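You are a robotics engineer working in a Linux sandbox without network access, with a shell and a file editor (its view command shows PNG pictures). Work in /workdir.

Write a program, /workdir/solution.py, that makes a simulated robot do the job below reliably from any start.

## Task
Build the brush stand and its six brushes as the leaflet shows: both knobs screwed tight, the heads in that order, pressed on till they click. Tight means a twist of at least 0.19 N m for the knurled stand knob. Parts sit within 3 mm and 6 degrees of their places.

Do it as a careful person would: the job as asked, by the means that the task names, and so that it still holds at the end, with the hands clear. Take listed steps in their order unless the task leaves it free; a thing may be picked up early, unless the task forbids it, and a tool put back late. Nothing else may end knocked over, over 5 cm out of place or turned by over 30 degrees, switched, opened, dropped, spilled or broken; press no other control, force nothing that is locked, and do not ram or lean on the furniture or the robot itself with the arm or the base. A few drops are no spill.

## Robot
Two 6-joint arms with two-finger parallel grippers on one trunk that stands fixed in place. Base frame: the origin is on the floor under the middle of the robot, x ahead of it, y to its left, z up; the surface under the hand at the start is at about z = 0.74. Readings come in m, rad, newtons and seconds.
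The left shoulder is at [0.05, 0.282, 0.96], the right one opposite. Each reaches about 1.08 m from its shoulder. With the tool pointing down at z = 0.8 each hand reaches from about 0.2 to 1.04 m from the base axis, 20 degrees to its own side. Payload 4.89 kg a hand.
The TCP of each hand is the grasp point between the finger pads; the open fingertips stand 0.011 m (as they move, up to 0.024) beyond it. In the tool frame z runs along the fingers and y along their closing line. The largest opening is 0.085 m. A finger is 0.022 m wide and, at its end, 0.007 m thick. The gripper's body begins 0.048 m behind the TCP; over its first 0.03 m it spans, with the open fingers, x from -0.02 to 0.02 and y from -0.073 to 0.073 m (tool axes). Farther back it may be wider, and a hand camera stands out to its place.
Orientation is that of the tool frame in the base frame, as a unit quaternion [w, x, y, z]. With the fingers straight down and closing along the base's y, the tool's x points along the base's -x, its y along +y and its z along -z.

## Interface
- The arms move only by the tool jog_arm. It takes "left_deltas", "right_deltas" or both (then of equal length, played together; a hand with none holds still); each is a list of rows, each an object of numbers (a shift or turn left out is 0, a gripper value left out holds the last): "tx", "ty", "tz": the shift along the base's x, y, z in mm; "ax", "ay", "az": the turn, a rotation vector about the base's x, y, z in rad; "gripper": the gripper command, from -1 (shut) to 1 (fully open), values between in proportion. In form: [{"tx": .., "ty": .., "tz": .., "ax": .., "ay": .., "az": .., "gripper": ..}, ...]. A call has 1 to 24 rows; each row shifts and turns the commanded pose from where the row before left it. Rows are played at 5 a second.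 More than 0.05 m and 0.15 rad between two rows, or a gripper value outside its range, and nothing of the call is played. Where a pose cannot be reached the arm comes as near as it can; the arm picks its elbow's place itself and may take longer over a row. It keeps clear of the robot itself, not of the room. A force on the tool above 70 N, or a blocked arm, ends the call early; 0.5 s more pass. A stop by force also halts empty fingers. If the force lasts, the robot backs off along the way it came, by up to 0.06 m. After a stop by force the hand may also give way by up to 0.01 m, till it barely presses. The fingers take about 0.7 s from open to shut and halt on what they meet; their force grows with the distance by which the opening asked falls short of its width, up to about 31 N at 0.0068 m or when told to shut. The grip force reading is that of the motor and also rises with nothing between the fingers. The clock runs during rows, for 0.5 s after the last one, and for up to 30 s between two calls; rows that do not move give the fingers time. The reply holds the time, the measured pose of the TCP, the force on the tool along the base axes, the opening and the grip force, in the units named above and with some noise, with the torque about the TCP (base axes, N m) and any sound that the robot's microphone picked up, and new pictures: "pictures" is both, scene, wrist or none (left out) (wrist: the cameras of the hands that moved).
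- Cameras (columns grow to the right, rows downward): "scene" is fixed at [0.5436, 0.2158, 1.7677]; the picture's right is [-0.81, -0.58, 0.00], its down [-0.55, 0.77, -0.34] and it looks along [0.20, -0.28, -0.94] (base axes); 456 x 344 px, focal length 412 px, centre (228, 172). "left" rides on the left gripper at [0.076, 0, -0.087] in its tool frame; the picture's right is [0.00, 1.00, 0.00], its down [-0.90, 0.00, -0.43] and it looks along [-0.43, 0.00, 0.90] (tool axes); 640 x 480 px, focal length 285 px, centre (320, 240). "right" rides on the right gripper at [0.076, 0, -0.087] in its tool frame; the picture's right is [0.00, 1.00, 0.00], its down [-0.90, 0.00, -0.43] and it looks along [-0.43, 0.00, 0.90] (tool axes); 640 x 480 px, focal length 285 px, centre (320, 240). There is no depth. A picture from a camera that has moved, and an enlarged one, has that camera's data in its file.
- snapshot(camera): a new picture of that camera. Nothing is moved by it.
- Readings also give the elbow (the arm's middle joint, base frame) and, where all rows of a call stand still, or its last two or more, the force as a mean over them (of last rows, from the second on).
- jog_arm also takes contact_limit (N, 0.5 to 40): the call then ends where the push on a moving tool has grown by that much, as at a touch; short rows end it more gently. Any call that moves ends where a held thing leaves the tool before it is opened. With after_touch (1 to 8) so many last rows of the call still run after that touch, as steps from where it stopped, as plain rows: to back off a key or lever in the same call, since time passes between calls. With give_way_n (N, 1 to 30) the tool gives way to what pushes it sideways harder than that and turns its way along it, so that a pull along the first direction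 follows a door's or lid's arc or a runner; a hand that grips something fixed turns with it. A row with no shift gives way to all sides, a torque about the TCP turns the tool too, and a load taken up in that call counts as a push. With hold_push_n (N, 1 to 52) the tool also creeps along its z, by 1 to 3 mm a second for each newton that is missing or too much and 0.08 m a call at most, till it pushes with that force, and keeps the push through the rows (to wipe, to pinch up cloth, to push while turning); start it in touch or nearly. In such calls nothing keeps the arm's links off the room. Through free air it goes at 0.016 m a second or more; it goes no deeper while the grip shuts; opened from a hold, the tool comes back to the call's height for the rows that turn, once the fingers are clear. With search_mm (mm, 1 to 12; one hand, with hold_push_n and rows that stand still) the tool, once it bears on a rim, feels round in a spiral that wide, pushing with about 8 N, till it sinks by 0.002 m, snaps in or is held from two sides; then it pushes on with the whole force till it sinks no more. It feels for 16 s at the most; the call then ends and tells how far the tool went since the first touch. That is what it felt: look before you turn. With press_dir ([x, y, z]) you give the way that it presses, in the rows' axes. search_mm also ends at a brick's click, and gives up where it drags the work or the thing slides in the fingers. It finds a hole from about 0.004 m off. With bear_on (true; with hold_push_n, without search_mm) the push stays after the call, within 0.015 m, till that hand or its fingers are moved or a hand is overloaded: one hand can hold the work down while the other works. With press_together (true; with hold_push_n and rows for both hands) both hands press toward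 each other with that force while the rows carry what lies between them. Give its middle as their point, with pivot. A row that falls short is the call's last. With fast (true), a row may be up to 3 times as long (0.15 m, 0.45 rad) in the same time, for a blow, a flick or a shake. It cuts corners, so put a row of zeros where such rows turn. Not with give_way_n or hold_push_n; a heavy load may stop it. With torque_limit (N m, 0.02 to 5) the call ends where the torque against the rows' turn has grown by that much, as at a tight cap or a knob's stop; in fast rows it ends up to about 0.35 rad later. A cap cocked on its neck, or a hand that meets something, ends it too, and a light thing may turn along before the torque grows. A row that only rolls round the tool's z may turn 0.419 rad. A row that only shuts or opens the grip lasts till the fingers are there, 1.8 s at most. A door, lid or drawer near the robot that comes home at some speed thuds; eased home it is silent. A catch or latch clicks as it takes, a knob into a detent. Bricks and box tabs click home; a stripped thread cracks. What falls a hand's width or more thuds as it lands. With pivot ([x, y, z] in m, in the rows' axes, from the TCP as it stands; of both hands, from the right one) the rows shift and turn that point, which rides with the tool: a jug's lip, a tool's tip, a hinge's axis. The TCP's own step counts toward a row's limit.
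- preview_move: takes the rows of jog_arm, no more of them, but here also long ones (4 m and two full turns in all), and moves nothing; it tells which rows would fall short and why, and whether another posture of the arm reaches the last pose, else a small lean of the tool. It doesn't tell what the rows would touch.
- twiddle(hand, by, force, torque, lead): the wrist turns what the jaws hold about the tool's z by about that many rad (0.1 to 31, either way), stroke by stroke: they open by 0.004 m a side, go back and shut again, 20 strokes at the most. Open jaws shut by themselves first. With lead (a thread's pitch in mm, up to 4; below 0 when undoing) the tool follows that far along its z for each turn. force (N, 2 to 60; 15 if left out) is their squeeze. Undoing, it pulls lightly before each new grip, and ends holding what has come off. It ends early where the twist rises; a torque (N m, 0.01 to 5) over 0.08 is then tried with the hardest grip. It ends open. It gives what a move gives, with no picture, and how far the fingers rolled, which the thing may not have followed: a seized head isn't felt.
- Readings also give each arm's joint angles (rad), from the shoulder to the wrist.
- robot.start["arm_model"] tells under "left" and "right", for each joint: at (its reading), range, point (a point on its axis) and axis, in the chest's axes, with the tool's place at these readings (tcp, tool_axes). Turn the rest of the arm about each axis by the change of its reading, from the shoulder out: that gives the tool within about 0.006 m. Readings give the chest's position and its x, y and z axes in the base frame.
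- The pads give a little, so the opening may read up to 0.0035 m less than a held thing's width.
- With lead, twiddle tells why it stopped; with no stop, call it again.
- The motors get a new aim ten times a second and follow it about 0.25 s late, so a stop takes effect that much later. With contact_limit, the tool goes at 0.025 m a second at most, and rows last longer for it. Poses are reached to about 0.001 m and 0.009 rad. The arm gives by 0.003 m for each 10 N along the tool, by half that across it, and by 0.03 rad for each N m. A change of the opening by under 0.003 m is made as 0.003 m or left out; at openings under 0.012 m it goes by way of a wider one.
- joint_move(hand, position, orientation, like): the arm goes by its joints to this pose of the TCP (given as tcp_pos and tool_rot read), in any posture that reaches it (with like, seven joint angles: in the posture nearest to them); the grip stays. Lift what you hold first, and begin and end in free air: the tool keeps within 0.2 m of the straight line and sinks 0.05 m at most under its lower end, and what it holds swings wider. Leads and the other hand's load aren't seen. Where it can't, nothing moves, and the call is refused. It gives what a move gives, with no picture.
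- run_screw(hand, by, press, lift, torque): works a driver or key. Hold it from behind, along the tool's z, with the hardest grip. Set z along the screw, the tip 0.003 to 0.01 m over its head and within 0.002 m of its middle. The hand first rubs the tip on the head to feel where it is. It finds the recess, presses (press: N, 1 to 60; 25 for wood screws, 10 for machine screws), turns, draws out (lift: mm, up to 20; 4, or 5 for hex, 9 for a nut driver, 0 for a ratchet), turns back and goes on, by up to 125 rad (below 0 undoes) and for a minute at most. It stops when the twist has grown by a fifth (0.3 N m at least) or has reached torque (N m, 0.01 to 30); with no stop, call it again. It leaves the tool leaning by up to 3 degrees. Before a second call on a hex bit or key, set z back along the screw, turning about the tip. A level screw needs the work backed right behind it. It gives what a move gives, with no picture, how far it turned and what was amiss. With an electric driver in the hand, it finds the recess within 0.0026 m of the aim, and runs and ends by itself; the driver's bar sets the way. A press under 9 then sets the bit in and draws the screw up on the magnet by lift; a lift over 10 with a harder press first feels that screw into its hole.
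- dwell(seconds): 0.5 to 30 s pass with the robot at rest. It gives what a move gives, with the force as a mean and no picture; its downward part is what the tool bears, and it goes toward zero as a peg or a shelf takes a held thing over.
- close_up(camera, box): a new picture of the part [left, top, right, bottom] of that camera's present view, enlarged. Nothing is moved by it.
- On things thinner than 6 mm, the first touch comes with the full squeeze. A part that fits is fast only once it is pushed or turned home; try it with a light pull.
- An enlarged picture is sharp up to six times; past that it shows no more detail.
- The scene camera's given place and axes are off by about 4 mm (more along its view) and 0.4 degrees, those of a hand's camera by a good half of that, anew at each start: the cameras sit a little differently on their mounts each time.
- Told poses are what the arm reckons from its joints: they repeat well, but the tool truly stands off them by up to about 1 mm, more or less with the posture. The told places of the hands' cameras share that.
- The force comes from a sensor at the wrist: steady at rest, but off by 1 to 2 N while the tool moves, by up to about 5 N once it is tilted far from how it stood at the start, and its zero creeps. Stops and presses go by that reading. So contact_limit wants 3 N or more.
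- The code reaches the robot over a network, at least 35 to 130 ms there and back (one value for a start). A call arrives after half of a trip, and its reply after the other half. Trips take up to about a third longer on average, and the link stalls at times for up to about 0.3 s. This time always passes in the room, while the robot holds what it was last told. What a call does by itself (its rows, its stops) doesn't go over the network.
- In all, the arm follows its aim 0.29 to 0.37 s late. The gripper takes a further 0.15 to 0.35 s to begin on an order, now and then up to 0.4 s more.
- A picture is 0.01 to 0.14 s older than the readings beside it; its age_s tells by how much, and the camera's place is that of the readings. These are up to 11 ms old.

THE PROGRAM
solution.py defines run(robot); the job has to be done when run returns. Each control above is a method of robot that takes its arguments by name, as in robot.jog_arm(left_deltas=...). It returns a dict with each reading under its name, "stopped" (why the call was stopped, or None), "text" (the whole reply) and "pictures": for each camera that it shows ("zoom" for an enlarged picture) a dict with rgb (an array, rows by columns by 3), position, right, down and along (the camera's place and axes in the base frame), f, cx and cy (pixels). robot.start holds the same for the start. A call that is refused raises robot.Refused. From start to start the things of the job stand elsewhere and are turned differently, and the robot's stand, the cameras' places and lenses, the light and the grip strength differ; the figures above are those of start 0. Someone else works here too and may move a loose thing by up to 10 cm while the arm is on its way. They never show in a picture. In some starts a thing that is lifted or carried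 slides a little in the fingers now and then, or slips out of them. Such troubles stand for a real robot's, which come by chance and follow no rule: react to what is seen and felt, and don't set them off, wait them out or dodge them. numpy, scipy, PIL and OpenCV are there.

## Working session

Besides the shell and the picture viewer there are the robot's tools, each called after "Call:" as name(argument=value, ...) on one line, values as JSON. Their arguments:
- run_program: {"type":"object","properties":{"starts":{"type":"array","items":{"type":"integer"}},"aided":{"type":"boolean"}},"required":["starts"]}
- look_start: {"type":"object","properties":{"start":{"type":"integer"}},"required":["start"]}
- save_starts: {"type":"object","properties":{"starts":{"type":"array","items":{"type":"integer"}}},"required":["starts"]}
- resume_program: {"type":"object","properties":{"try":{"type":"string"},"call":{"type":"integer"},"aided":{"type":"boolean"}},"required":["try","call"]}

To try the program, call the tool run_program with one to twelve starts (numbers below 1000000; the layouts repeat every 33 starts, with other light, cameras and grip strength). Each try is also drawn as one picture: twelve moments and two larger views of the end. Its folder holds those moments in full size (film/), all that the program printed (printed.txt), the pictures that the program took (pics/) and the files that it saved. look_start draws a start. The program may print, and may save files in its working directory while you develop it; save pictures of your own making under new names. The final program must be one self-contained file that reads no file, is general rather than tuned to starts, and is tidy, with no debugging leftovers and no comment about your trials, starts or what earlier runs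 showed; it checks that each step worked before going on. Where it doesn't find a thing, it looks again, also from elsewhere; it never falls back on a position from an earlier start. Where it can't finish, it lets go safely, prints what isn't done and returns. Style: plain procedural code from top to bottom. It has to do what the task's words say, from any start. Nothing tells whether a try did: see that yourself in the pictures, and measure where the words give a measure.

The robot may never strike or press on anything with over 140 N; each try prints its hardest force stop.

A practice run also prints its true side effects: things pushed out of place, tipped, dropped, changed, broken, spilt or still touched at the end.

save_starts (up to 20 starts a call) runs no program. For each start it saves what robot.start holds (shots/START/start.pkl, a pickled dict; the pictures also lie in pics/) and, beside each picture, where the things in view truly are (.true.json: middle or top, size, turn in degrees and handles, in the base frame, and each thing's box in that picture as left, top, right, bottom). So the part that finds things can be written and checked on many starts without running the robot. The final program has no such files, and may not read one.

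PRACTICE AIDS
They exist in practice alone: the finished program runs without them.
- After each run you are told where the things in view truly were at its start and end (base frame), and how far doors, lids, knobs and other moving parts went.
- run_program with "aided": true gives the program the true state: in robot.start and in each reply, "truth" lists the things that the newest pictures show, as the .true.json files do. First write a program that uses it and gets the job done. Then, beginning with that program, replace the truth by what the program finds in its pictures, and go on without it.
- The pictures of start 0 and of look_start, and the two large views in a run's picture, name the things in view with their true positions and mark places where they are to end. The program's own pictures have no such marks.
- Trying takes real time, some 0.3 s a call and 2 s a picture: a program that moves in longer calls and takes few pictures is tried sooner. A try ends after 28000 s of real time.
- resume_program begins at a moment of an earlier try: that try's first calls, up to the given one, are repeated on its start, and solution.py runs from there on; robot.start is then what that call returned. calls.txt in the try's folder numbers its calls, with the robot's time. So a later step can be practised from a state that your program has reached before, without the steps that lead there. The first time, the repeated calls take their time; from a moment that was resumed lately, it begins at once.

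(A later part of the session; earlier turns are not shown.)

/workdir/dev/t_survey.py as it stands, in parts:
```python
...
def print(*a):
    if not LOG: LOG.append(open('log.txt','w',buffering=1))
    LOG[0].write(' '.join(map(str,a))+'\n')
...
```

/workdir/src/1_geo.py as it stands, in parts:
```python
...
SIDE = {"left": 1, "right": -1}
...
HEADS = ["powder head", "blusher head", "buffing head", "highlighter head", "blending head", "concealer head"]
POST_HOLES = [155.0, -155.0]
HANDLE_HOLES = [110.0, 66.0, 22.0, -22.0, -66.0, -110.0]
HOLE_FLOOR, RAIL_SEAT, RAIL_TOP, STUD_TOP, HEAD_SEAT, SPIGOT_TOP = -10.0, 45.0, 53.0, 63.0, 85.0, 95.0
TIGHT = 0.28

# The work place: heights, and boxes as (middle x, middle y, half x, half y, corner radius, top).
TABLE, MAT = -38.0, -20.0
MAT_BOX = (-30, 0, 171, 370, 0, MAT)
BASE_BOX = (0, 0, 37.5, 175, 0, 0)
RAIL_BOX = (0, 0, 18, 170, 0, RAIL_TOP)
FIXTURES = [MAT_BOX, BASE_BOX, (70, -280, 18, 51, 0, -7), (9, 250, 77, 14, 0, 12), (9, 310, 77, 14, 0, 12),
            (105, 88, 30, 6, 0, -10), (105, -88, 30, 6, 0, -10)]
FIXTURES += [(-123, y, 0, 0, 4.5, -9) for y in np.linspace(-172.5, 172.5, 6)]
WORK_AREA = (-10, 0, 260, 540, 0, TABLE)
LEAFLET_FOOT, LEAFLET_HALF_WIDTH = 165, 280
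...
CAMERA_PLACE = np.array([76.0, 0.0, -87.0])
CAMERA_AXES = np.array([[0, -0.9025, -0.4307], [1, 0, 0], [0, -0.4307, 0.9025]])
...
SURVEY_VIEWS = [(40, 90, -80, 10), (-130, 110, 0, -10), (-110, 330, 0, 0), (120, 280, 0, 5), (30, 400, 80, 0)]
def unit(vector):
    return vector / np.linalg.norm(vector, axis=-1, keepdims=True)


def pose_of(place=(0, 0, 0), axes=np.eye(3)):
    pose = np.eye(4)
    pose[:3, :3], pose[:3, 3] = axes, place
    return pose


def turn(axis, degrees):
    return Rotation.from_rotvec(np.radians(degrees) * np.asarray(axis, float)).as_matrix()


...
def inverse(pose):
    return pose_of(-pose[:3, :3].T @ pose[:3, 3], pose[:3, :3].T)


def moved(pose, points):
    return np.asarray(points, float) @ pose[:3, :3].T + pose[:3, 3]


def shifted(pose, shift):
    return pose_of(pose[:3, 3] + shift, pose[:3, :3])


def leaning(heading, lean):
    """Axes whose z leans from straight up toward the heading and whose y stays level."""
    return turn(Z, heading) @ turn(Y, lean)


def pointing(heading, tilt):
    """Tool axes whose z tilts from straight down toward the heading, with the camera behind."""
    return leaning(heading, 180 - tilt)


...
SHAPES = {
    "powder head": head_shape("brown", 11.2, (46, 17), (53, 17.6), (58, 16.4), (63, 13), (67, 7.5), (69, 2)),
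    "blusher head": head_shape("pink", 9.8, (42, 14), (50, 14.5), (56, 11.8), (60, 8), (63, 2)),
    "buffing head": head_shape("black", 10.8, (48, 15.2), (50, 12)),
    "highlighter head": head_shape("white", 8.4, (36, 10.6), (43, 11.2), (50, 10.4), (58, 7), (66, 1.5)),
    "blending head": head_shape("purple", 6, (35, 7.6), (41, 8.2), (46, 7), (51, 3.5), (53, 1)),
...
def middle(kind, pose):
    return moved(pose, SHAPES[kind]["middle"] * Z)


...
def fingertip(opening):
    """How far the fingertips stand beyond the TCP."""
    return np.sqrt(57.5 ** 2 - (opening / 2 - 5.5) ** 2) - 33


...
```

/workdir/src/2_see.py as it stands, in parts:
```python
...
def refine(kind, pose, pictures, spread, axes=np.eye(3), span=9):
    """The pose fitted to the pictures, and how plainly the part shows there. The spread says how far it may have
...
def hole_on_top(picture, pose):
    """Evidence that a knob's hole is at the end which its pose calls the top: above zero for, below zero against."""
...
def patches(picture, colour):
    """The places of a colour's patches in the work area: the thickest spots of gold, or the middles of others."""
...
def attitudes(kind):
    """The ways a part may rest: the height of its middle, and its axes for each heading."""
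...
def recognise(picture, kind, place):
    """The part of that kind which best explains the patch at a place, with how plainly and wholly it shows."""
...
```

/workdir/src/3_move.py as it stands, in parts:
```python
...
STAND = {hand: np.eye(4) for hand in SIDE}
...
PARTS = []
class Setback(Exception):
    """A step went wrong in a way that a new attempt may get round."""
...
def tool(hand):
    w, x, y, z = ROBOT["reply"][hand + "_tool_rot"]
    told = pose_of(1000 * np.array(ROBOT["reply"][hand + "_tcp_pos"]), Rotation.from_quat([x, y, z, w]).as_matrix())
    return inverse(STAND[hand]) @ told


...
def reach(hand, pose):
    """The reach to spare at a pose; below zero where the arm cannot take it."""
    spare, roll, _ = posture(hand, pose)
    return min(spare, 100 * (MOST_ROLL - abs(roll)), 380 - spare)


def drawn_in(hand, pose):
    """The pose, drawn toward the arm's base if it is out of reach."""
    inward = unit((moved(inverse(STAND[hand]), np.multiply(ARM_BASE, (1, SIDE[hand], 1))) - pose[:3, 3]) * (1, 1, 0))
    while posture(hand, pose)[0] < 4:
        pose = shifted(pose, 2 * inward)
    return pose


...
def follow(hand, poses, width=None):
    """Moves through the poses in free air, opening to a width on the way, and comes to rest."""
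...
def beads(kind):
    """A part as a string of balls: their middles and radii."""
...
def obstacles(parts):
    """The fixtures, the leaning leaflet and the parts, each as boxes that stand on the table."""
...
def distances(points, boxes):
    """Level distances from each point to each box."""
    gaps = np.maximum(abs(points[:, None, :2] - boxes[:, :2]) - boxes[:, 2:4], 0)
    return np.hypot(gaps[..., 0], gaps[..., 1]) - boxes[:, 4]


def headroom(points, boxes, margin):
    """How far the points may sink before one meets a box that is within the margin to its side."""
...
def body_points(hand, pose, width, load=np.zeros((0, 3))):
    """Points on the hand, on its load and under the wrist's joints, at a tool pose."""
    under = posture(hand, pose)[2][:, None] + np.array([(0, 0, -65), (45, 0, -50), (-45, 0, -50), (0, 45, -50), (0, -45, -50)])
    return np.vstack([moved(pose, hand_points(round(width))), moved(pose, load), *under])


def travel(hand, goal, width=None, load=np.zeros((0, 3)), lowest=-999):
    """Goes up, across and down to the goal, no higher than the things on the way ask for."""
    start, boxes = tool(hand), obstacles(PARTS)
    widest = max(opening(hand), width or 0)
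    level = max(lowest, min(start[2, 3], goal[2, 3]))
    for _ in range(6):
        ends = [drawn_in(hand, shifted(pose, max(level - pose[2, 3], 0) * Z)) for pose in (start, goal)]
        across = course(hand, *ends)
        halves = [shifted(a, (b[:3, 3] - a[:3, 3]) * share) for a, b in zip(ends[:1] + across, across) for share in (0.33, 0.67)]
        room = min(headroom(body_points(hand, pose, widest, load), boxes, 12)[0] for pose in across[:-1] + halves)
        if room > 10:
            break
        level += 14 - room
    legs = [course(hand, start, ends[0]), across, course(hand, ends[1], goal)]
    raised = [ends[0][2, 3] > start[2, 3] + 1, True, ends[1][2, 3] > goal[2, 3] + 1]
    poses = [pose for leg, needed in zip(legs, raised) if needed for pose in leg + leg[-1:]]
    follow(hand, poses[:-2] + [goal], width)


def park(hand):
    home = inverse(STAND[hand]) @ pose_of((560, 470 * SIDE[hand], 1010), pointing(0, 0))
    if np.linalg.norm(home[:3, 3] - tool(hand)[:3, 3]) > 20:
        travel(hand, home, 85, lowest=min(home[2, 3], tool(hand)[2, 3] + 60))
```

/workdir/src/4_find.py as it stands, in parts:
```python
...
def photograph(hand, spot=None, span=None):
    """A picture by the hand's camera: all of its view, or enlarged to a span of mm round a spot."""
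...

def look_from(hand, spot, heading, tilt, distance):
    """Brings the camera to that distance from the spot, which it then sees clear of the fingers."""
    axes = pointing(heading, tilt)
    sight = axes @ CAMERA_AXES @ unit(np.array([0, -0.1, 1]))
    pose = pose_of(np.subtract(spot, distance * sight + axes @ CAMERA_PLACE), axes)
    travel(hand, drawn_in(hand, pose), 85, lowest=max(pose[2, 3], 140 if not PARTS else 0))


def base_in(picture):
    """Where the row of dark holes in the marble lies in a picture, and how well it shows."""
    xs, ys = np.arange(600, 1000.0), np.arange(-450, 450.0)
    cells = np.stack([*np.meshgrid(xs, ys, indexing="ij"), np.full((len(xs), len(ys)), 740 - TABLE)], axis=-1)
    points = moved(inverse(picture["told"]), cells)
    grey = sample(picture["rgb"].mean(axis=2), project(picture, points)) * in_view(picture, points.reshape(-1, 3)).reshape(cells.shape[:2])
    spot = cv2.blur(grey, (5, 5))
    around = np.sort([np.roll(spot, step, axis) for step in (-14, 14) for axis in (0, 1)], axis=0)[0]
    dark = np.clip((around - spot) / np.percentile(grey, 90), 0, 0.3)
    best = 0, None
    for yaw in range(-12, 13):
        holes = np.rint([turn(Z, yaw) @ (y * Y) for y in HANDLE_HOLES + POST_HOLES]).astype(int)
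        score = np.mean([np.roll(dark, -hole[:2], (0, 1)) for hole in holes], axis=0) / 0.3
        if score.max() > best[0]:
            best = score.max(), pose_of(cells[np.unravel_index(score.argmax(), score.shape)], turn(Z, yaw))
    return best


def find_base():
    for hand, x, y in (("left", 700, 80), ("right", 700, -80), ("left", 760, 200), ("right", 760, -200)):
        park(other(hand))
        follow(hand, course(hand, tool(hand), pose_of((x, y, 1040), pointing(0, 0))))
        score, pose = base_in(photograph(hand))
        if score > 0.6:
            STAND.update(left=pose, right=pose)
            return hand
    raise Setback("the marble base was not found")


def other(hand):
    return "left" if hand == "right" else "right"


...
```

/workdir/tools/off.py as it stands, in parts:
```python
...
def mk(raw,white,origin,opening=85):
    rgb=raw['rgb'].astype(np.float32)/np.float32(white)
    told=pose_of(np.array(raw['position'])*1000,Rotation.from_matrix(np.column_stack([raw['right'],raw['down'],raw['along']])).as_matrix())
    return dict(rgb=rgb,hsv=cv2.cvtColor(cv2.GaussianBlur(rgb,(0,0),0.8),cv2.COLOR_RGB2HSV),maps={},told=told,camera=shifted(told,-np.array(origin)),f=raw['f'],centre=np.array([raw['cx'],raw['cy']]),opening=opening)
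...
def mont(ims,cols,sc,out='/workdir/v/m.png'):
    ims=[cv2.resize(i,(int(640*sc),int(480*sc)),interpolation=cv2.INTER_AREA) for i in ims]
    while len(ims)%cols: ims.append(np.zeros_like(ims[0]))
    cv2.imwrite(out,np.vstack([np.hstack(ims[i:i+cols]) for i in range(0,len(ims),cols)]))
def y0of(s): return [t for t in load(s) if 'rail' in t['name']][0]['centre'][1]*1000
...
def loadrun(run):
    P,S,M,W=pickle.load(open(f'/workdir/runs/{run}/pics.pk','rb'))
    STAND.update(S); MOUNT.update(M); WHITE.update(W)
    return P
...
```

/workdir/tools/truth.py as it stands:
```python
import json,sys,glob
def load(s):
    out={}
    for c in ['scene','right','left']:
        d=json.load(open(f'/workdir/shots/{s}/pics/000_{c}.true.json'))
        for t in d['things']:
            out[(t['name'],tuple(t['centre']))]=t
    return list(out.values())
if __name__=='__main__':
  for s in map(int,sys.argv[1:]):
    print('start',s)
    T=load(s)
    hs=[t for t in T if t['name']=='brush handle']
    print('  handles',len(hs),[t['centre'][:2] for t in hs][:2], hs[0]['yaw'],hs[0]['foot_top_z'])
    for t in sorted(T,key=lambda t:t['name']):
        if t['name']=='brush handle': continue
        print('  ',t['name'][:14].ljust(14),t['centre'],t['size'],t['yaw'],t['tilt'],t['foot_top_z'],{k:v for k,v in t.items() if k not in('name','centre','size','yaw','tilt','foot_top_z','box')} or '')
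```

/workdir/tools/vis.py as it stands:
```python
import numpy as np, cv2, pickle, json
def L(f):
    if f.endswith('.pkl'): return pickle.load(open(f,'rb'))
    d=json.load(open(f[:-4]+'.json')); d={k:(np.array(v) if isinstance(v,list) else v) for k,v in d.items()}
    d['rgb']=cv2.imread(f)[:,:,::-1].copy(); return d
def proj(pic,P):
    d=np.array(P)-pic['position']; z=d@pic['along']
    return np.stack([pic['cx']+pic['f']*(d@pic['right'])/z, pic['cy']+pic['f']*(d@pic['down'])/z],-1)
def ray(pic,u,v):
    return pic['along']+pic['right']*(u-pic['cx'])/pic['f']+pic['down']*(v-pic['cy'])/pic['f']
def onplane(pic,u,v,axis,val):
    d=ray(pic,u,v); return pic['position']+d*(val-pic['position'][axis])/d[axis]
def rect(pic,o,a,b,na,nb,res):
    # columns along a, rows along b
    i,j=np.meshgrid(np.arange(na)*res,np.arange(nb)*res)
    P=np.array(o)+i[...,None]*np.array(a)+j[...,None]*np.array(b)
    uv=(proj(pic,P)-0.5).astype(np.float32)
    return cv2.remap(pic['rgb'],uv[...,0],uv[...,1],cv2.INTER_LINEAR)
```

```bash
cd /workdir && python - <<'E'
p='src/1_geo.py'; s=open(p).read()
s=s.replace('''WORK_AREA =''','''RACKED = [("rail", (105, 0, -10))] + [("post", (70, y, MAT)) for y in (-252, -308)]
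RACKED += [("handle", (x, y, MAT)) for x in (-50, 10, 70) for y in (250, 310)]
WORK_AREA =''')
s=s.replace("TIGHT = 0.28\n",'''TIGHT = 0.28

# Ways to hold a part for fitting it: the tool's tilts from the part's axis, best first, and the heights on that axis
# at which the fingers cross it. Heads that flare are held by the straight end of the ferrule.
GRIPS = {"post": ((45, 55, 35, 65), (42,)), "rail": ((40, 25, 10), (4,)), "knob": ((0,), (18,)),
         "handle": ((45, 55, 65, 35), (86,))}
GRIPS |= {kind: ((70, 75, 62, 55), (2, -1) if kind in HEADS[:4] else (7, 3, 11, -1)) for kind in HEADS}
''')
open(p,'w').write(s)

p='src/4_find.py'; s=open(p).read()
a=s.index("def look_from("); b=s.index("def base_in(")
s=s[:a]+'''def viewing(spot, heading, tilt, distance):
    """The tool pose from which the camera sees the spot at that distance, clear of the fingers."""
    axes = pointing(heading, tilt)
    sight = axes @ CAMERA_AXES @ unit(np.array([0, -0.1, 1]))
    return pose_of(np.subtract(spot, distance * sight + axes @ CAMERA_PLACE), axes)


def look_from(hand, spot, heading, tilt, distance):
    pose = drawn_in(hand, viewing(spot, heading, tilt, distance))
    room = headroom(body_points(hand, pose, 85), obstacles(PARTS), 15)[0]
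    travel(hand, drawn_in(hand, shifted(pose, max(20 - room, 0) * Z)), 85)


'''+s[b:]
s=s.replace('''            return hand
    raise Setback("the marble base was not found")


def other(hand):
    return "left" if hand == "right" else "right"
''','''            PARTS.extend({"kind": kind, "pose": pose_of(place), "score": 1, "built": False} for kind, place in RACKED)
            return hand
    raise Setback("the marble base was not found")
''').replace("        park(other(hand))\n","        make_room(hand)\n")
s+='''

def loose(*kinds):
    return [part for part in PARTS if not part["built"] and (part["kind"] in kinds or not kinds)]


def others(part):
    return [known for known in PARTS if known is not part]


def forget(part):
    PARTS[:] = others(part)


def place_of(part):
    return middle(part["kind"], part["pose"])


def apart(part, another):
    return np.linalg.norm(place_of(part) - place_of(another))


def centre(part):
    return moved(part["pose"], SHAPES[part["kind"]]["corners"][:, 2].max() / 2 * Z)


def picture_of(hand, part):
    return photograph(hand, centre(part), SHAPES[part["kind"]]["size"] + 50)


def plain(part):
    return part["score"] > (0.7 if part["kind"] == "knob" else 0.5)


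def accounted_for(picture, place):
    """Whether the line of sight to a place passes through a part that is well known."""
    eye = picture["camera"][:3, 3]
    for part in PARTS:
        middles, radii = beads(part["kind"])
        misses = np.linalg.norm(np.cross(moved(part["pose"], middles) - eye, unit(place - eye)), axis=1)
        if part["score"] > 0.8 and part["kind"] != "rail" and np.any(misses < radii + 2):
            return True
    return False


def scan(hand, kinds):
    """Notes the parts of these kinds, all of one first colour, that the camera sees from where it is."""
    shape, wide = SHAPES[kinds[0]], photograph(hand)
    for place in patches(wide, shape["colours"][0]):
        if not accounted_for(wide, place):
            picture = photograph(hand, place, max(135, 1.6 * shape["size"]))
            place = min(patches(picture, shape["colours"][0]) or [place], key=lambda near: np.linalg.norm(near - place))
            part = max((recognise(picture, kind, place) for kind in kinds), key=lambda part: part["score"])
            if plain(part):
                same = [known for known in PARTS if apart(part, known) < 14 or known["kind"] == part["kind"]
                        and (apart(part, known) < 22 or part["kind"] in HEADS + ["rail"])]
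                if all(part["score"] > known["score"] and not known["built"] for known in same):
                    for known in same:
                        forget(known)
                    PARTS.append(part | {"built": False})


def survey(hand, kinds, enough, swing=0):
    """Looks over the hand's side of the work area, until enough is found."""
    side = SIDE[hand]
    for x, y, heading, tilt in SURVEY_VIEWS:
        if not enough():
            make_room(hand)
            look_from(hand, (x, side * y, MAT), side * heading + swing, tilt, 350)
            scan(hand, kinds)


def nearer_hand(spot):
    return "left" if moved(STAND["left"], spot)[1] > 0 else "right"


def search(kind, last_seen):
    """Looks for a part round where it was last seen, then all over the work area, twice."""
    kinds = HEADS + ["knob"] if SHAPES[kind]["colours"][0] == "gold" else [kind]
    hand, known = nearer_hand(last_seen), len(loose(kind))

    def found():
        return len(loose(kind)) > known

    for heading in (0, 70, -70):
        if not found():
            make_room(hand)
            look_from(hand, (*last_seen[:2], MAT), heading, 5, 320)
            scan(hand, kinds)
    for swing, looking in itertools.product((0, 50), (hand, other(hand))):
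        survey(looking, kinds, found, swing)
    if not loose(kind):
        raise Setback(f"no {kind} was found")


def viewpoints(hand, part):
    """The two tool poses, well apart, from which the hand's camera best sees a part."""
    spot, all_boxes, in_the_way = centre(part), obstacles(PARTS), obstacles(others(part))
    marks, views = moved(part["pose"], beads(part["kind"])[0][::2]), []
    for heading, tilt, distance in itertools.product(range(-150, 151, 30), (-10, 10, 30), (190, 250, 320)):
        pose = viewing(spot, heading, tilt, distance)
        if reach(hand, pose) > 5 and headroom(body_points(hand, pose, 85), all_boxes, 12)[0] > 20:
            eye = moved(pose, CAMERA_PLACE)
            hidden = np.mean([headroom(np.linspace(mark, eye, 30)[1:], in_the_way, 2)[0] < 0 for mark in marks])
            ray = unit(spot - eye)
            along = abs(ray @ part["pose"][:3, 2])
            slant = max(0.6 - along, 0) if part["kind"] in ("knob", "rail") else max(along - 0.7, 0)
            views.append((6 * hidden + 6 * slant + distance / 120 + abs(heading) / 150, ray, pose))
    pairs = [(a[0] + b[0] + 12 * max(a[1] @ b[1] - 0.75, 0), a[2], b[2]) for a, b in itertools.combinations(views, 2)]
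    if not pairs:
        raise Setback(f"the {hand} hand cannot get a look at the {part['kind']}")
    return sorted(min(pairs, key=lambda pair: pair[0])[1:], key=lambda pose: np.linalg.norm(pose[:3] - tool(hand)[:3]))


def levelled(kind, pose):
    """A round part's pose with its y level; one that all but stands on the ground is taken to stand straight."""
    along = pose[:3, 2]
    if kind in ("post", "rail"):
        return pose
    lean = np.degrees(np.arccos(np.clip(along[2], -1, 1)))
    if kind == "knob" and abs(along[2]) > 0.99:
        lean = 180 * (along[2] < 0)
    return resting(kind, middle(kind, pose), leaning(np.degrees(np.arctan2(along[1], along[0])), lean))


def inspect(hand, part):
    """Measures a part, and its loose neighbours, from two sides; tells whether it is there."""
    make_room(hand)
    kind, pictures = part["kind"], []
    for pose in viewpoints(hand, part):
        travel(hand, pose, 85)
        pictures.append(picture_of(hand, part))
    for near in loose("knob", *HEADS):
        if near is not part and apart(near, part) < 60:
            pose, score = refine(near["kind"], near["pose"], pictures, [4, 4, 3, 0.05, 0.05, 0.1])
            if score > 0.75:
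                near["pose"] = levelled(near["kind"], pose)
    if part["built"] or kind == "rail" or kind in ("post", "handle") and part["pose"][2, 2] > 0.9:
        fits = [refine(kind, part["pose"], pictures, [2, 2, 2, 0.02, 0.02, 0.03])]
    else:
        guesses = [part] + [recognise(picture, kind, place_of(part)) for picture in pictures]
        fits = [refine(kind, guess["pose"], pictures, [6, 6, 10, 0.14, 0.14, 0.15], span=14) for guess in guesses if guess["score"]]
    pose, part["score"] = max(fits, key=lambda fit: fit[1])
    if kind == "knob" and not part["built"] and sum(hole_on_top(picture, pose) for picture in pictures) > 0:
        pose = pose @ pose_of(18 * Z, turn(Y, 180))
    if plain(part):
        part["pose"] = levelled(kind, pose)
    return plain(part)
'''
open(p,'w').write(s)

p='src/3_move.py'; s=open(p).read()
s=s[:s.index("def park(hand):")]+'''def park(hand):
    home = inverse(STAND[hand]) @ pose_of((560, 470 * SIDE[hand], 1010), pointing(0, 0))
    if np.linalg.norm(home[:3, 3] - tool(hand)[:3, 3]) > 20:
        travel(hand, home, 85, lowest=min(home[2, 3], tool(hand)[2, 3] + 60))


def other(hand):
    return "left" if hand == "right" else "right"


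def make_room(hand):
    park(other(hand))
'''
s=s.replace('''    poses = [pose for leg, needed in zip(legs, raised) if needed for pose in leg + leg[-1:]]
    follow(hand, poses[:-2] + [goal], width)''','''    poses = [pose for leg, needed in zip(legs, raised) if needed for pose in leg + 2 * leg[-1:]]
    follow(hand, poses[:-3] + [goal], width)''')
open(p,'w').write(s)
E
cat > src/5_plan.py <<'E'


# ---------------------------------------------------------------- Planning grips

def spins(kind):
    """The turns about its axis after which a part is the same."""
    return [pose_of(axes=turn(Z, angle)) for angle in range(0, 360, {"post": 90, "rail": 180}.get(kind, 10))]


def clear(hand, pose, width, boxes, margin=1.5):
    return headroom(body_points(hand, pose, width), boxes, margin)[0] > 1.1


def reachable(hand, pose, lift):
    return min(reach(hand, pose), reach(hand, shifted(pose, lift * Z)))


def awkwardness(hand, pose):
    """A cost for a tool pose: it grows with the turn and tilt of the closing line, and as the reach runs out."""
    return np.arccos(np.clip(pose[1, 1], -1, 1)) / 4 + 4 * abs(pose[2, 1]) + 10 / (max(reach(hand, pose), 0) + 10)


def crossings(hand, part, for_fitting):
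    """Tool poses, best first, that have the TCP on the part's axis and the fingers either side of it."""
    kind, options = part["kind"], []
    tilts, heights = GRIPS[kind]
    if not for_fitting and kind == "knob":
        tilts, heights = (0, 45, 15, 30, 55, 135, 125, 90, 150, 165, 180), (9,)
    elif not for_fitting and kind != "rail":
        tilts, heights = (80, 65, 95, 50, 110, 125), (6, 0, 12, 40) if kind in HEADS else (SHAPES[kind]["middle"],)
    sides = [90] if kind == "rail" else [0]
    for (first, tilt), (second, height), flip, spin, side in itertools.product(
            enumerate(tilts), enumerate(heights), (0,) if for_fitting else (0, 180), spins(kind), sides):
        pose = part["pose"] @ spin @ pose_of(height * Z, pointing(side, tilt) @ turn(Z, flip))
        if pose[2, 2] < -0.4 and abs(pose[2, 1]) < 0.6 and reachable(hand, shifted(pose, -15 * pose[:3, 2]), 45) > 0:
            options.append((0.3 * first + 0.4 * second + awkwardness(hand, pose), pose))
    return sorted(options, key=lambda option: option[0])


def grips(hand, part, boxes, for_fitting):
    """Yields ways to take a part without touching the boxes, as (cost, the part's pose in the tool, opening)."""
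    kind = part["kind"]
    held, itself = SHAPES[kind]["width"], obstacles([part])
    if for_fitting and kind == "knob":
        depths = (11, 8)
    else:
        depths = (24, 12, 8, 6.5, 5.5, 4.5, 3.5) if kind in ("post", "handle") else (8, 6.5, 5.5, 4.5, 3.5)
    for cost, crossing in crossings(hand, part, for_fitting):
        poses = [shifted(crossing, (depth - fingertip(held)) * crossing[:3, 2]) for depth in depths]
        if not clear(hand, poses[-1], held, boxes):
            continue
        for pose, width in itertools.product(poses, held + np.array([14, 9, 6, 22])):
            if reachable(hand, pose, 45) > 3 and all(clear(hand, pose, *check) for check in ((held, boxes), (width, boxes), (width, itself))):
                yield cost, inverse(pose) @ part["pose"], width
                break


def placing(hand, kind, grip, target, boxes):
    """The best of the target's like poses in which the hand can set a part so held, and its cost; None if none."""
    options = []
    for spin in spins(kind):
        pose = target @ spin @ inverse(grip)
        if pose[2, 2] < -0.2 and reachable(hand, pose, 75 if kind == "handle" else 35) > 3:
            options.append((awkwardness(hand, pose), target @ spin))
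    for cost, pose in sorted(options, key=lambda option: option[0])[:9]:
        if all(clear(hand, pose @ inverse(grip), SHAPES[kind]["width"] + more, boxes, 1) for more in (4, 10)):
            return pose, cost
    return None


def plan_fitting(part, target, hands):
    """The best way to take a part straight to its target, as (hand, grip, opening); None if there is none."""
    boxes, plans = obstacles(others(part)), []
    for hand in hands:
        for cost, grip, width in itertools.islice(grips(hand, part, boxes, True), 12):
            placed = placing(hand, part["kind"], grip, target, boxes)
            if placed:
                plans.append((cost + placed[1], hand, grip, width))
                break
    return min(plans, key=lambda plan: plan[0])[1:] if plans else None


def free_places(part, upright):
    """Yields poses, nearest first, in which a part could rest on the mat's open front, within both hands' reach."""
    kind, boxes = part["kind"], obstacles(PARTS)
    boxes, (middles, radii) = boxes[boxes[:, 5] > MAT], beads(kind)
    if upright:
        height, choices = SHAPES[kind]["middle"], [np.eye(3)]
    else:
        height = attitudes(kind)[0][0]
        choices = [leaning(heading, 85 if kind in HEADS else 90) for heading in (0, 45, -45, 90, -90, 180)]
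    spots = [np.array([x, y - STAND["left"][1, 3], MAT + height]) for x in (-165, -150, -80) for y in range(-210, 211, 15)]
    for room, spot in itertools.product((18, 9), sorted(spots, key=lambda spot: abs(spot[1] - part["pose"][1, 3]) / 3 + spot[0])):
        for pose in (resting(kind, spot, axes) for axes in choices):
            places = moved(pose, middles)
            if np.min(distances(places, boxes) - radii[:, None]) > room and np.all(distances(places, np.array([MAT_BOX]))[:, 0] <= 0) \
                    and places[:, 0].min() > -185:
                yield pose


def setting_down(hand, part, grip, places):
    """The first of the places on which the hand can set a part so held; None if none."""
    boxes = obstacles(others(part))
    for place in places:
        placed = placing(hand, part["kind"], grip, place, boxes)
        if placed:
            return placed[0]
    return None


def rests(part):
    """The lots of free places to try for a part, best first: a knob is stood up if it can be."""
    ways = {"knob": (True, False), "rail": (True,)}.get(part["kind"], (False,))
    return [list(itertools.islice(free_places(part, upright), 12)) for upright in ways]


def plan_shifting(part, hands):
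    """The best way to move a part to a free place, as (hand, grip, opening); None if there is none."""
    boxes = obstacles(others(part))
    options = [(cost, hand, grip, width) for hand in hands for cost, grip, width in itertools.islice(grips(hand, part, boxes, False), 30)]
    for places in rests(part):
        for _, hand, grip, width in sorted(options, key=lambda option: option[0]):
            if setting_down(hand, part, grip, places) is not None:
                return hand, grip, width
    return None


def can_be_taken(part, parts):
    return any(any(True for _ in grips(hand, part, obstacles(parts), False)) for hand in SIDE)
E
cat > /tmp/p.py <<'E'
exec(open('/workdir/tools/off.py').read())
import time
A=pickle.load(open('/workdir/dev/parts024.pk','rb'))
def desc(part,plan):
    if not plan: return 'NONE'
    h,g,w=plan; t=part['pose']@inverse(g); gi=inverse(g)
    return f"{h[0]} T{np.degrees(np.arccos(-gi[2,2])):.0f} tilt{np.degrees(np.arccos(-t[2,2])):.0f} side{np.degrees(np.arcsin(t[2,1])):.0f} w{w:.0f}"
def B(k,p): return {'kind':k,'pose':pose_of(p),'built':True,'score':1}
for run,parts in A.items():
    loadrun(run); PARTS[:]=[{'kind':k,'pose':pose_of(p),'built':False,'score':1} for k,p in RACKED]
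    for p in parts:
        if any(q['kind']==p['kind'] and np.linalg.norm(q['pose'][:3,3]-p['pose'][:3,3])<25 for q in PARTS): continue
        PARTS.append({**p,'pose':levelled(p['kind'],p['pose']),'built':False,'score':1})
    jobs=[('post',(0,y,HOLE_FLOOR)) for y in POST_HOLES]+[('rail',(0,0,RAIL_SEAT))]+[('knob',(0,y,RAIL_TOP)) for y in POST_HOLES]+[('handle',(0,y,HOLE_FLOOR)) for y in HANDLE_HOLES]+[(k,(0,y,HEAD_SEAT)) for k,y in zip(HEADS,HANDLE_HOLES)]
    out=[]; t0=time.time()
    for k,t in jobs:
        part=loose(k)[0]; plan=plan_fitting(part,pose_of(t),SIDE); d=desc(part,plan)
        if not plan: d='shift:'+desc(part,plan_shifting(part,SIDE))
        if k not in('post','handle') or not plan or run.endswith('5'): out.append(k[:4]+' '+d)
        forget(part); PARTS.append(B(k,t))
    print(run[9:],round(time.time()-t0),'|'.join(out))
E
python /tmp/p.py
```

```text
14 26 rail r T40 tilt40 side0 w50|knob shift:r T0 tilt10 side0 w40|knob r T0 tilt0 side0 w40|hand shift:NONE|powd shift:NONE|blus shift:NONE|buff r T70 tilt10 side0 w30|high l T70 tilt15 side0 w30|blen l T75 tilt14 side0 w30|conc r T70 tilt24 side0 w25
15 19 post r T45 tilt45 side0 w30|post r T45 tilt45 side0 w30|rail r T40 tilt40 side0 w50|knob l T0 tilt0 side0 w40|knob r T0 tilt0 side0 w40|hand r T45 tilt45 side0 w20|hand r T45 tilt45 side0 w28|hand l T45 tilt45 side0 w20|hand r T45 tilt45 side0 w28|hand l T45 tilt45 side0 w20|hand r T65 tilt65 side0 w28|powd shift:r T80 tilt1 side-0 w30|blus shift:NONE|buff r T70 tilt11 side-0 w30|high l T70 tilt15 side-0 w30|blen l T70 tilt21 side-0 w22|conc r T70 tilt25 side-0 w30
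21 25 rail r T40 tilt40 side0 w50|knob shift:r Tnan tiltnan side0 w40|knob r T0 tilt0 side0 w40|hand shift:NONE|powd l T70 tilt8 side-0 w30|blus shift:NONE|buff l T70 tilt11 side0 w30|high l T70 tilt16 side-0 w30|blen shift:NONE|conc shift:NONE
24 20 rail l T40 tilt40 side0 w50|knob shift:r T0 tilt0 side0 w40|knob shift:NONE|hand shift:NONE|powd r T70 tilt9 side0 w25|blus r T70 tilt13 side-0 w30|buff r T70 tilt12 side0 w30|high r T70 tilt15 side0 w30|blen r T70 tilt17 side-0 w30|conc shift:l T95 tilt10 side-10 w30
26 19 rail r T40 tilt40 side0 w50|knob shift:r T0 tilt0 side0 w40|knob r T0 tilt0 side0 w40|hand shift:NONE|powd l T70 tilt9 side-0 w30|blus shift:l T95 tilt12 side0 w30|buff r T70 tilt10 side-0 w30|high shift:NONE|blen r T75 tilt16 side-0 w30|conc r T75 tilt19 side0 w30
29 10 rail r T40 tilt40 side0 w50|knob r T0 tilt0 side0 w40|knob shift:r T90 tilt2 side-0 w40|powd l T70 tilt9 side0 w22|blus l T70 tilt11 side-0 w30|buff r T70 tilt13 side0 w30|high l T70 tilt14 side-0 w25|blen r T70 tilt20 side0 w30|conc l T75 tilt21 side-0 w38
32 26 rail l T40 tilt40 side0 w50|knob shift:r T0 tilt0 side0 w40|knob shift:r T55 tilt37 side10 w40|hand shift:NONE|powd r T70 tilt8 side-0 w30|blus l T70 tilt11 side0 w30|buff r T70 tilt11 side0 w30|high shift:r T80 tilt4 side-0 w30|blen l T70 tilt20 side0 w30|conc shift:l T95 tilt0 side0 w30
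5 36 post l T45 tilt45 side0 w30|post r T45 tilt45 side0 w30|rail l T40 tilt40 side0 w50|knob shift:r Tnan tiltnan side0 w40|knob shift:r T15 tilt15 side0 w40|hand l T45 tilt45 side0 w20|hand l T45 tilt45 side0 w28|hand l T45 tilt45 side0 w20|hand shift:NONE|hand l T45 tilt45 side0 w20|hand shift:NONE|powd shift:NONE|blus shift:l T65 tilt17 side-0 w38|buff r T70 tilt13 side0 w30|high r T70 tilt15 side-0 w30|blen shift:r T80 tilt10 side-0 w30|conc l T75 tilt20 side0 w30/tmp/p.py:7: RuntimeWarning: invalid value encountered in arccos
  return f"{h[0]} T{np.degrees(np.arccos(-gi[2,2])):.0f} tilt{np.degrees(np.arccos(-t[2,2])):.0f} side{np.degrees(np.arcsin(t[2,1])):.0f} w{w:.0f}"
```

```bash
cd /workdir && cat >> tools/off.py <<'E'
def topmap(parts,sc=0.8):
    im=np.full((int(520*sc),int(1080*sc),3),200,np.uint8); f=lambda x,y:(int((540-y)*sc),int((260-x)*sc))
    for b in FIXTURES:
        if b[4]: cv2.circle(im,f(*b[:2]),int(b[4]*sc),(60,110,160),-1)
        else: cv2.rectangle(im,f(b[0]-b[2],b[1]-b[3]),f(b[0]+b[2],b[1]+b[3]),(170,160,150) if b[5]==MAT else (255,255,255) if b[5]==0 else (110,160,200),-1)
    col={'pow':(40,60,100),'blu':(160,120,230),'buf':(0,0,0),'hig':(235,235,235),'ble':(160,40,110),'con':(140,140,0),'kno':(0,180,230),'han':(170,170,240),'pos':(80,100,190),'rai':(40,60,90)}
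    for p in parts:
        m,r=beads(p['kind'])
        for z,q,rr in zip(m[:,2],moved(p['pose'],m),r): cv2.circle(im,f(*q[:2]),int(rr*sc),(0,200,255) if p['kind'] in HEADS and z<27 else col[p['kind'][:3]],-1)
    return im
def setup(run,parts):
    PARTS[:]=[{'kind':k,'pose':pose_of(p),'built':False,'score':1} for k,p in RACKED]
    for p in parts:
        if any(q['kind']==p['kind'] and np.linalg.norm(q['pose'][:3,3]-p['pose'][:3,3])<25 for q in PARTS): continue
        PARTS.append({**p,'pose':levelled(p['kind'],p['pose']),'built':False,'score':1})
    y0=y0of(int(run.split('start')[1]))
    for h in SIDE: STAND[h]=pose_of((816,y0,778))
E
python - <<'E'
exec(open('/workdir/tools/off.py').read())
A=pickle.load(open('/workdir/dev/parts024.pk','rb')); ims=[]
for run,parts in A.items():
    setup(run,parts); im=topmap(PARTS,.6); cv2.putText(im,run[9:],(5,25),0,.8,(0,0,255),2); ims.append(im)
ims.append(ims[0]*0)
cv2.imwrite('v/m.png',np.vstack([np.hstack(ims[i:i+3]) for i in (0,3,6)]))
setup('024_start14',A['024_start14'])
for part in loose('handle'):
    print(part['pose'][:2,3],[ (h[0],len(crossings(h,part,True)),len(list(grips(h,part,obstacles(others(part)),True)))) for h in SIDE]); forget(part)
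E
```

```text
[-50. 250.] [('l', 111, 82), ('r', 54, 54)]
[-50. 310.] [('l', 107, 93), ('r', 40, 36)]
[ 10. 250.] [('l', 96, 75), ('r', 40, 39)]
[ 10. 310.] [('l', 99, 93), ('r', 20, 19)]
[ 70. 250.] [('l', 81, 64), ('r', 19, 19)]
[ 70. 310.] [('l', 84, 84), ('r', 0, 0)]
```

View /workdir/v/m.png

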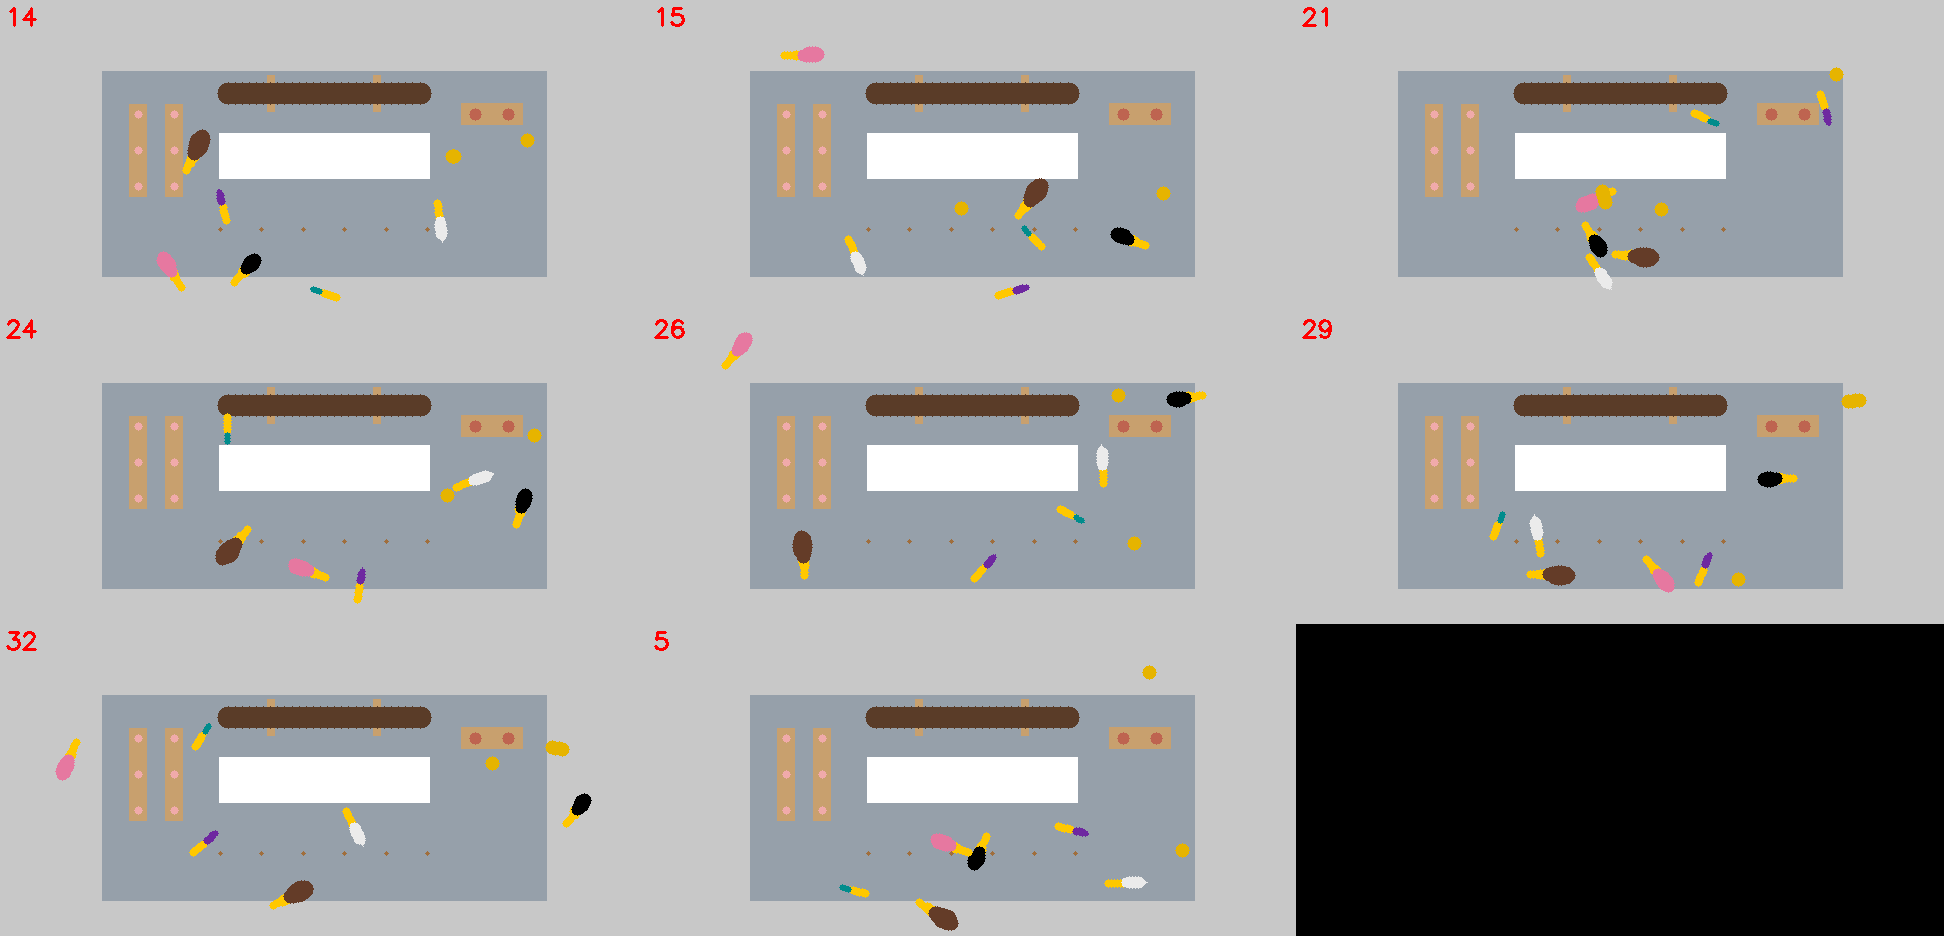

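```bash
cd /workdir && python - <<'E'
exec(open('/workdir/tools/off.py').read())
import json
L_=[]
for s in range(33):
    y0=y0of(s)
    for t in load(s):
        c=np.array(t['centre'])*1000-(816,y0,778)
        if ('head' in t['name'] or 'knob' in t['name']) and c[0]>118 and abs(c[1])<350: L_.append((s,c)); print(s,t['name'][:7],c.round(),end=' | ')
ims=[]
for s,c in L_[:12]:
    d=json.load(open(f'shots/{s}/pics/000_scene.json')); im=cv2.imread(f'shots/{s}/pics/000_scene.png')
    d=d.get('camera',d); R=np.array([d['right'],d['down'],d['along']]); y0=y0of(s)
    xs,ys=np.meshgrid(np.linspace(330,30,360),np.linspace(c[1]+200,c[1]-200,480),indexing='ij')
    P=(np.stack([xs+816,ys+y0,xs*0+742],-1)/1000-d['position'])@R.T
    o=cv2.remap(im,(P[...,0]/P[...,2]*d['f']+d['cx']-.5).astype('f'),(P[...,1]/P[...,2]*d['f']+d['cy']-.5).astype('f'),cv2.INTER_CUBIC)
    cv2.putText(o,str(s),(5,40),0,1.4,(0,0,255),3); ims.append(o)
P=loadrun('024_start21'); w=[p for p in P if p['tag']=='wide']
mont(ims,4,.6)
E
ls pics runs/00[3-6]*/ 2>/dev/null | head -30; ls v | head -50
```

```text
0 knurled [ 154. -335.  -29.] | 2 blusher [167. 342. -26.] | 5 knurled [ 178. -295.  -29.] | 15 blusher [167. 281. -26.] | 19 blendin [ 151. -285.  -30.] | 26 knurled [ 120. -244.  -11.] | pics:

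runs/004_start20/:
calls.txt
film
film.png
leaf0.pkl
leaf0.png
leafz0.pkl
leafz0.png
leafz1.pkl
leafz1.png
leafz2.pkl
leafz2.png
leafz3.pkl
leafz3.png
pics
printed.txt
solution.py

runs/005_start20/:
calls.txt
film
film.png
pics
printed.txt
side0.pkl
side0.png
side1.pkl
side1.png
a.png
b.png
m.png
m0.png
m1.png
m2.png
```

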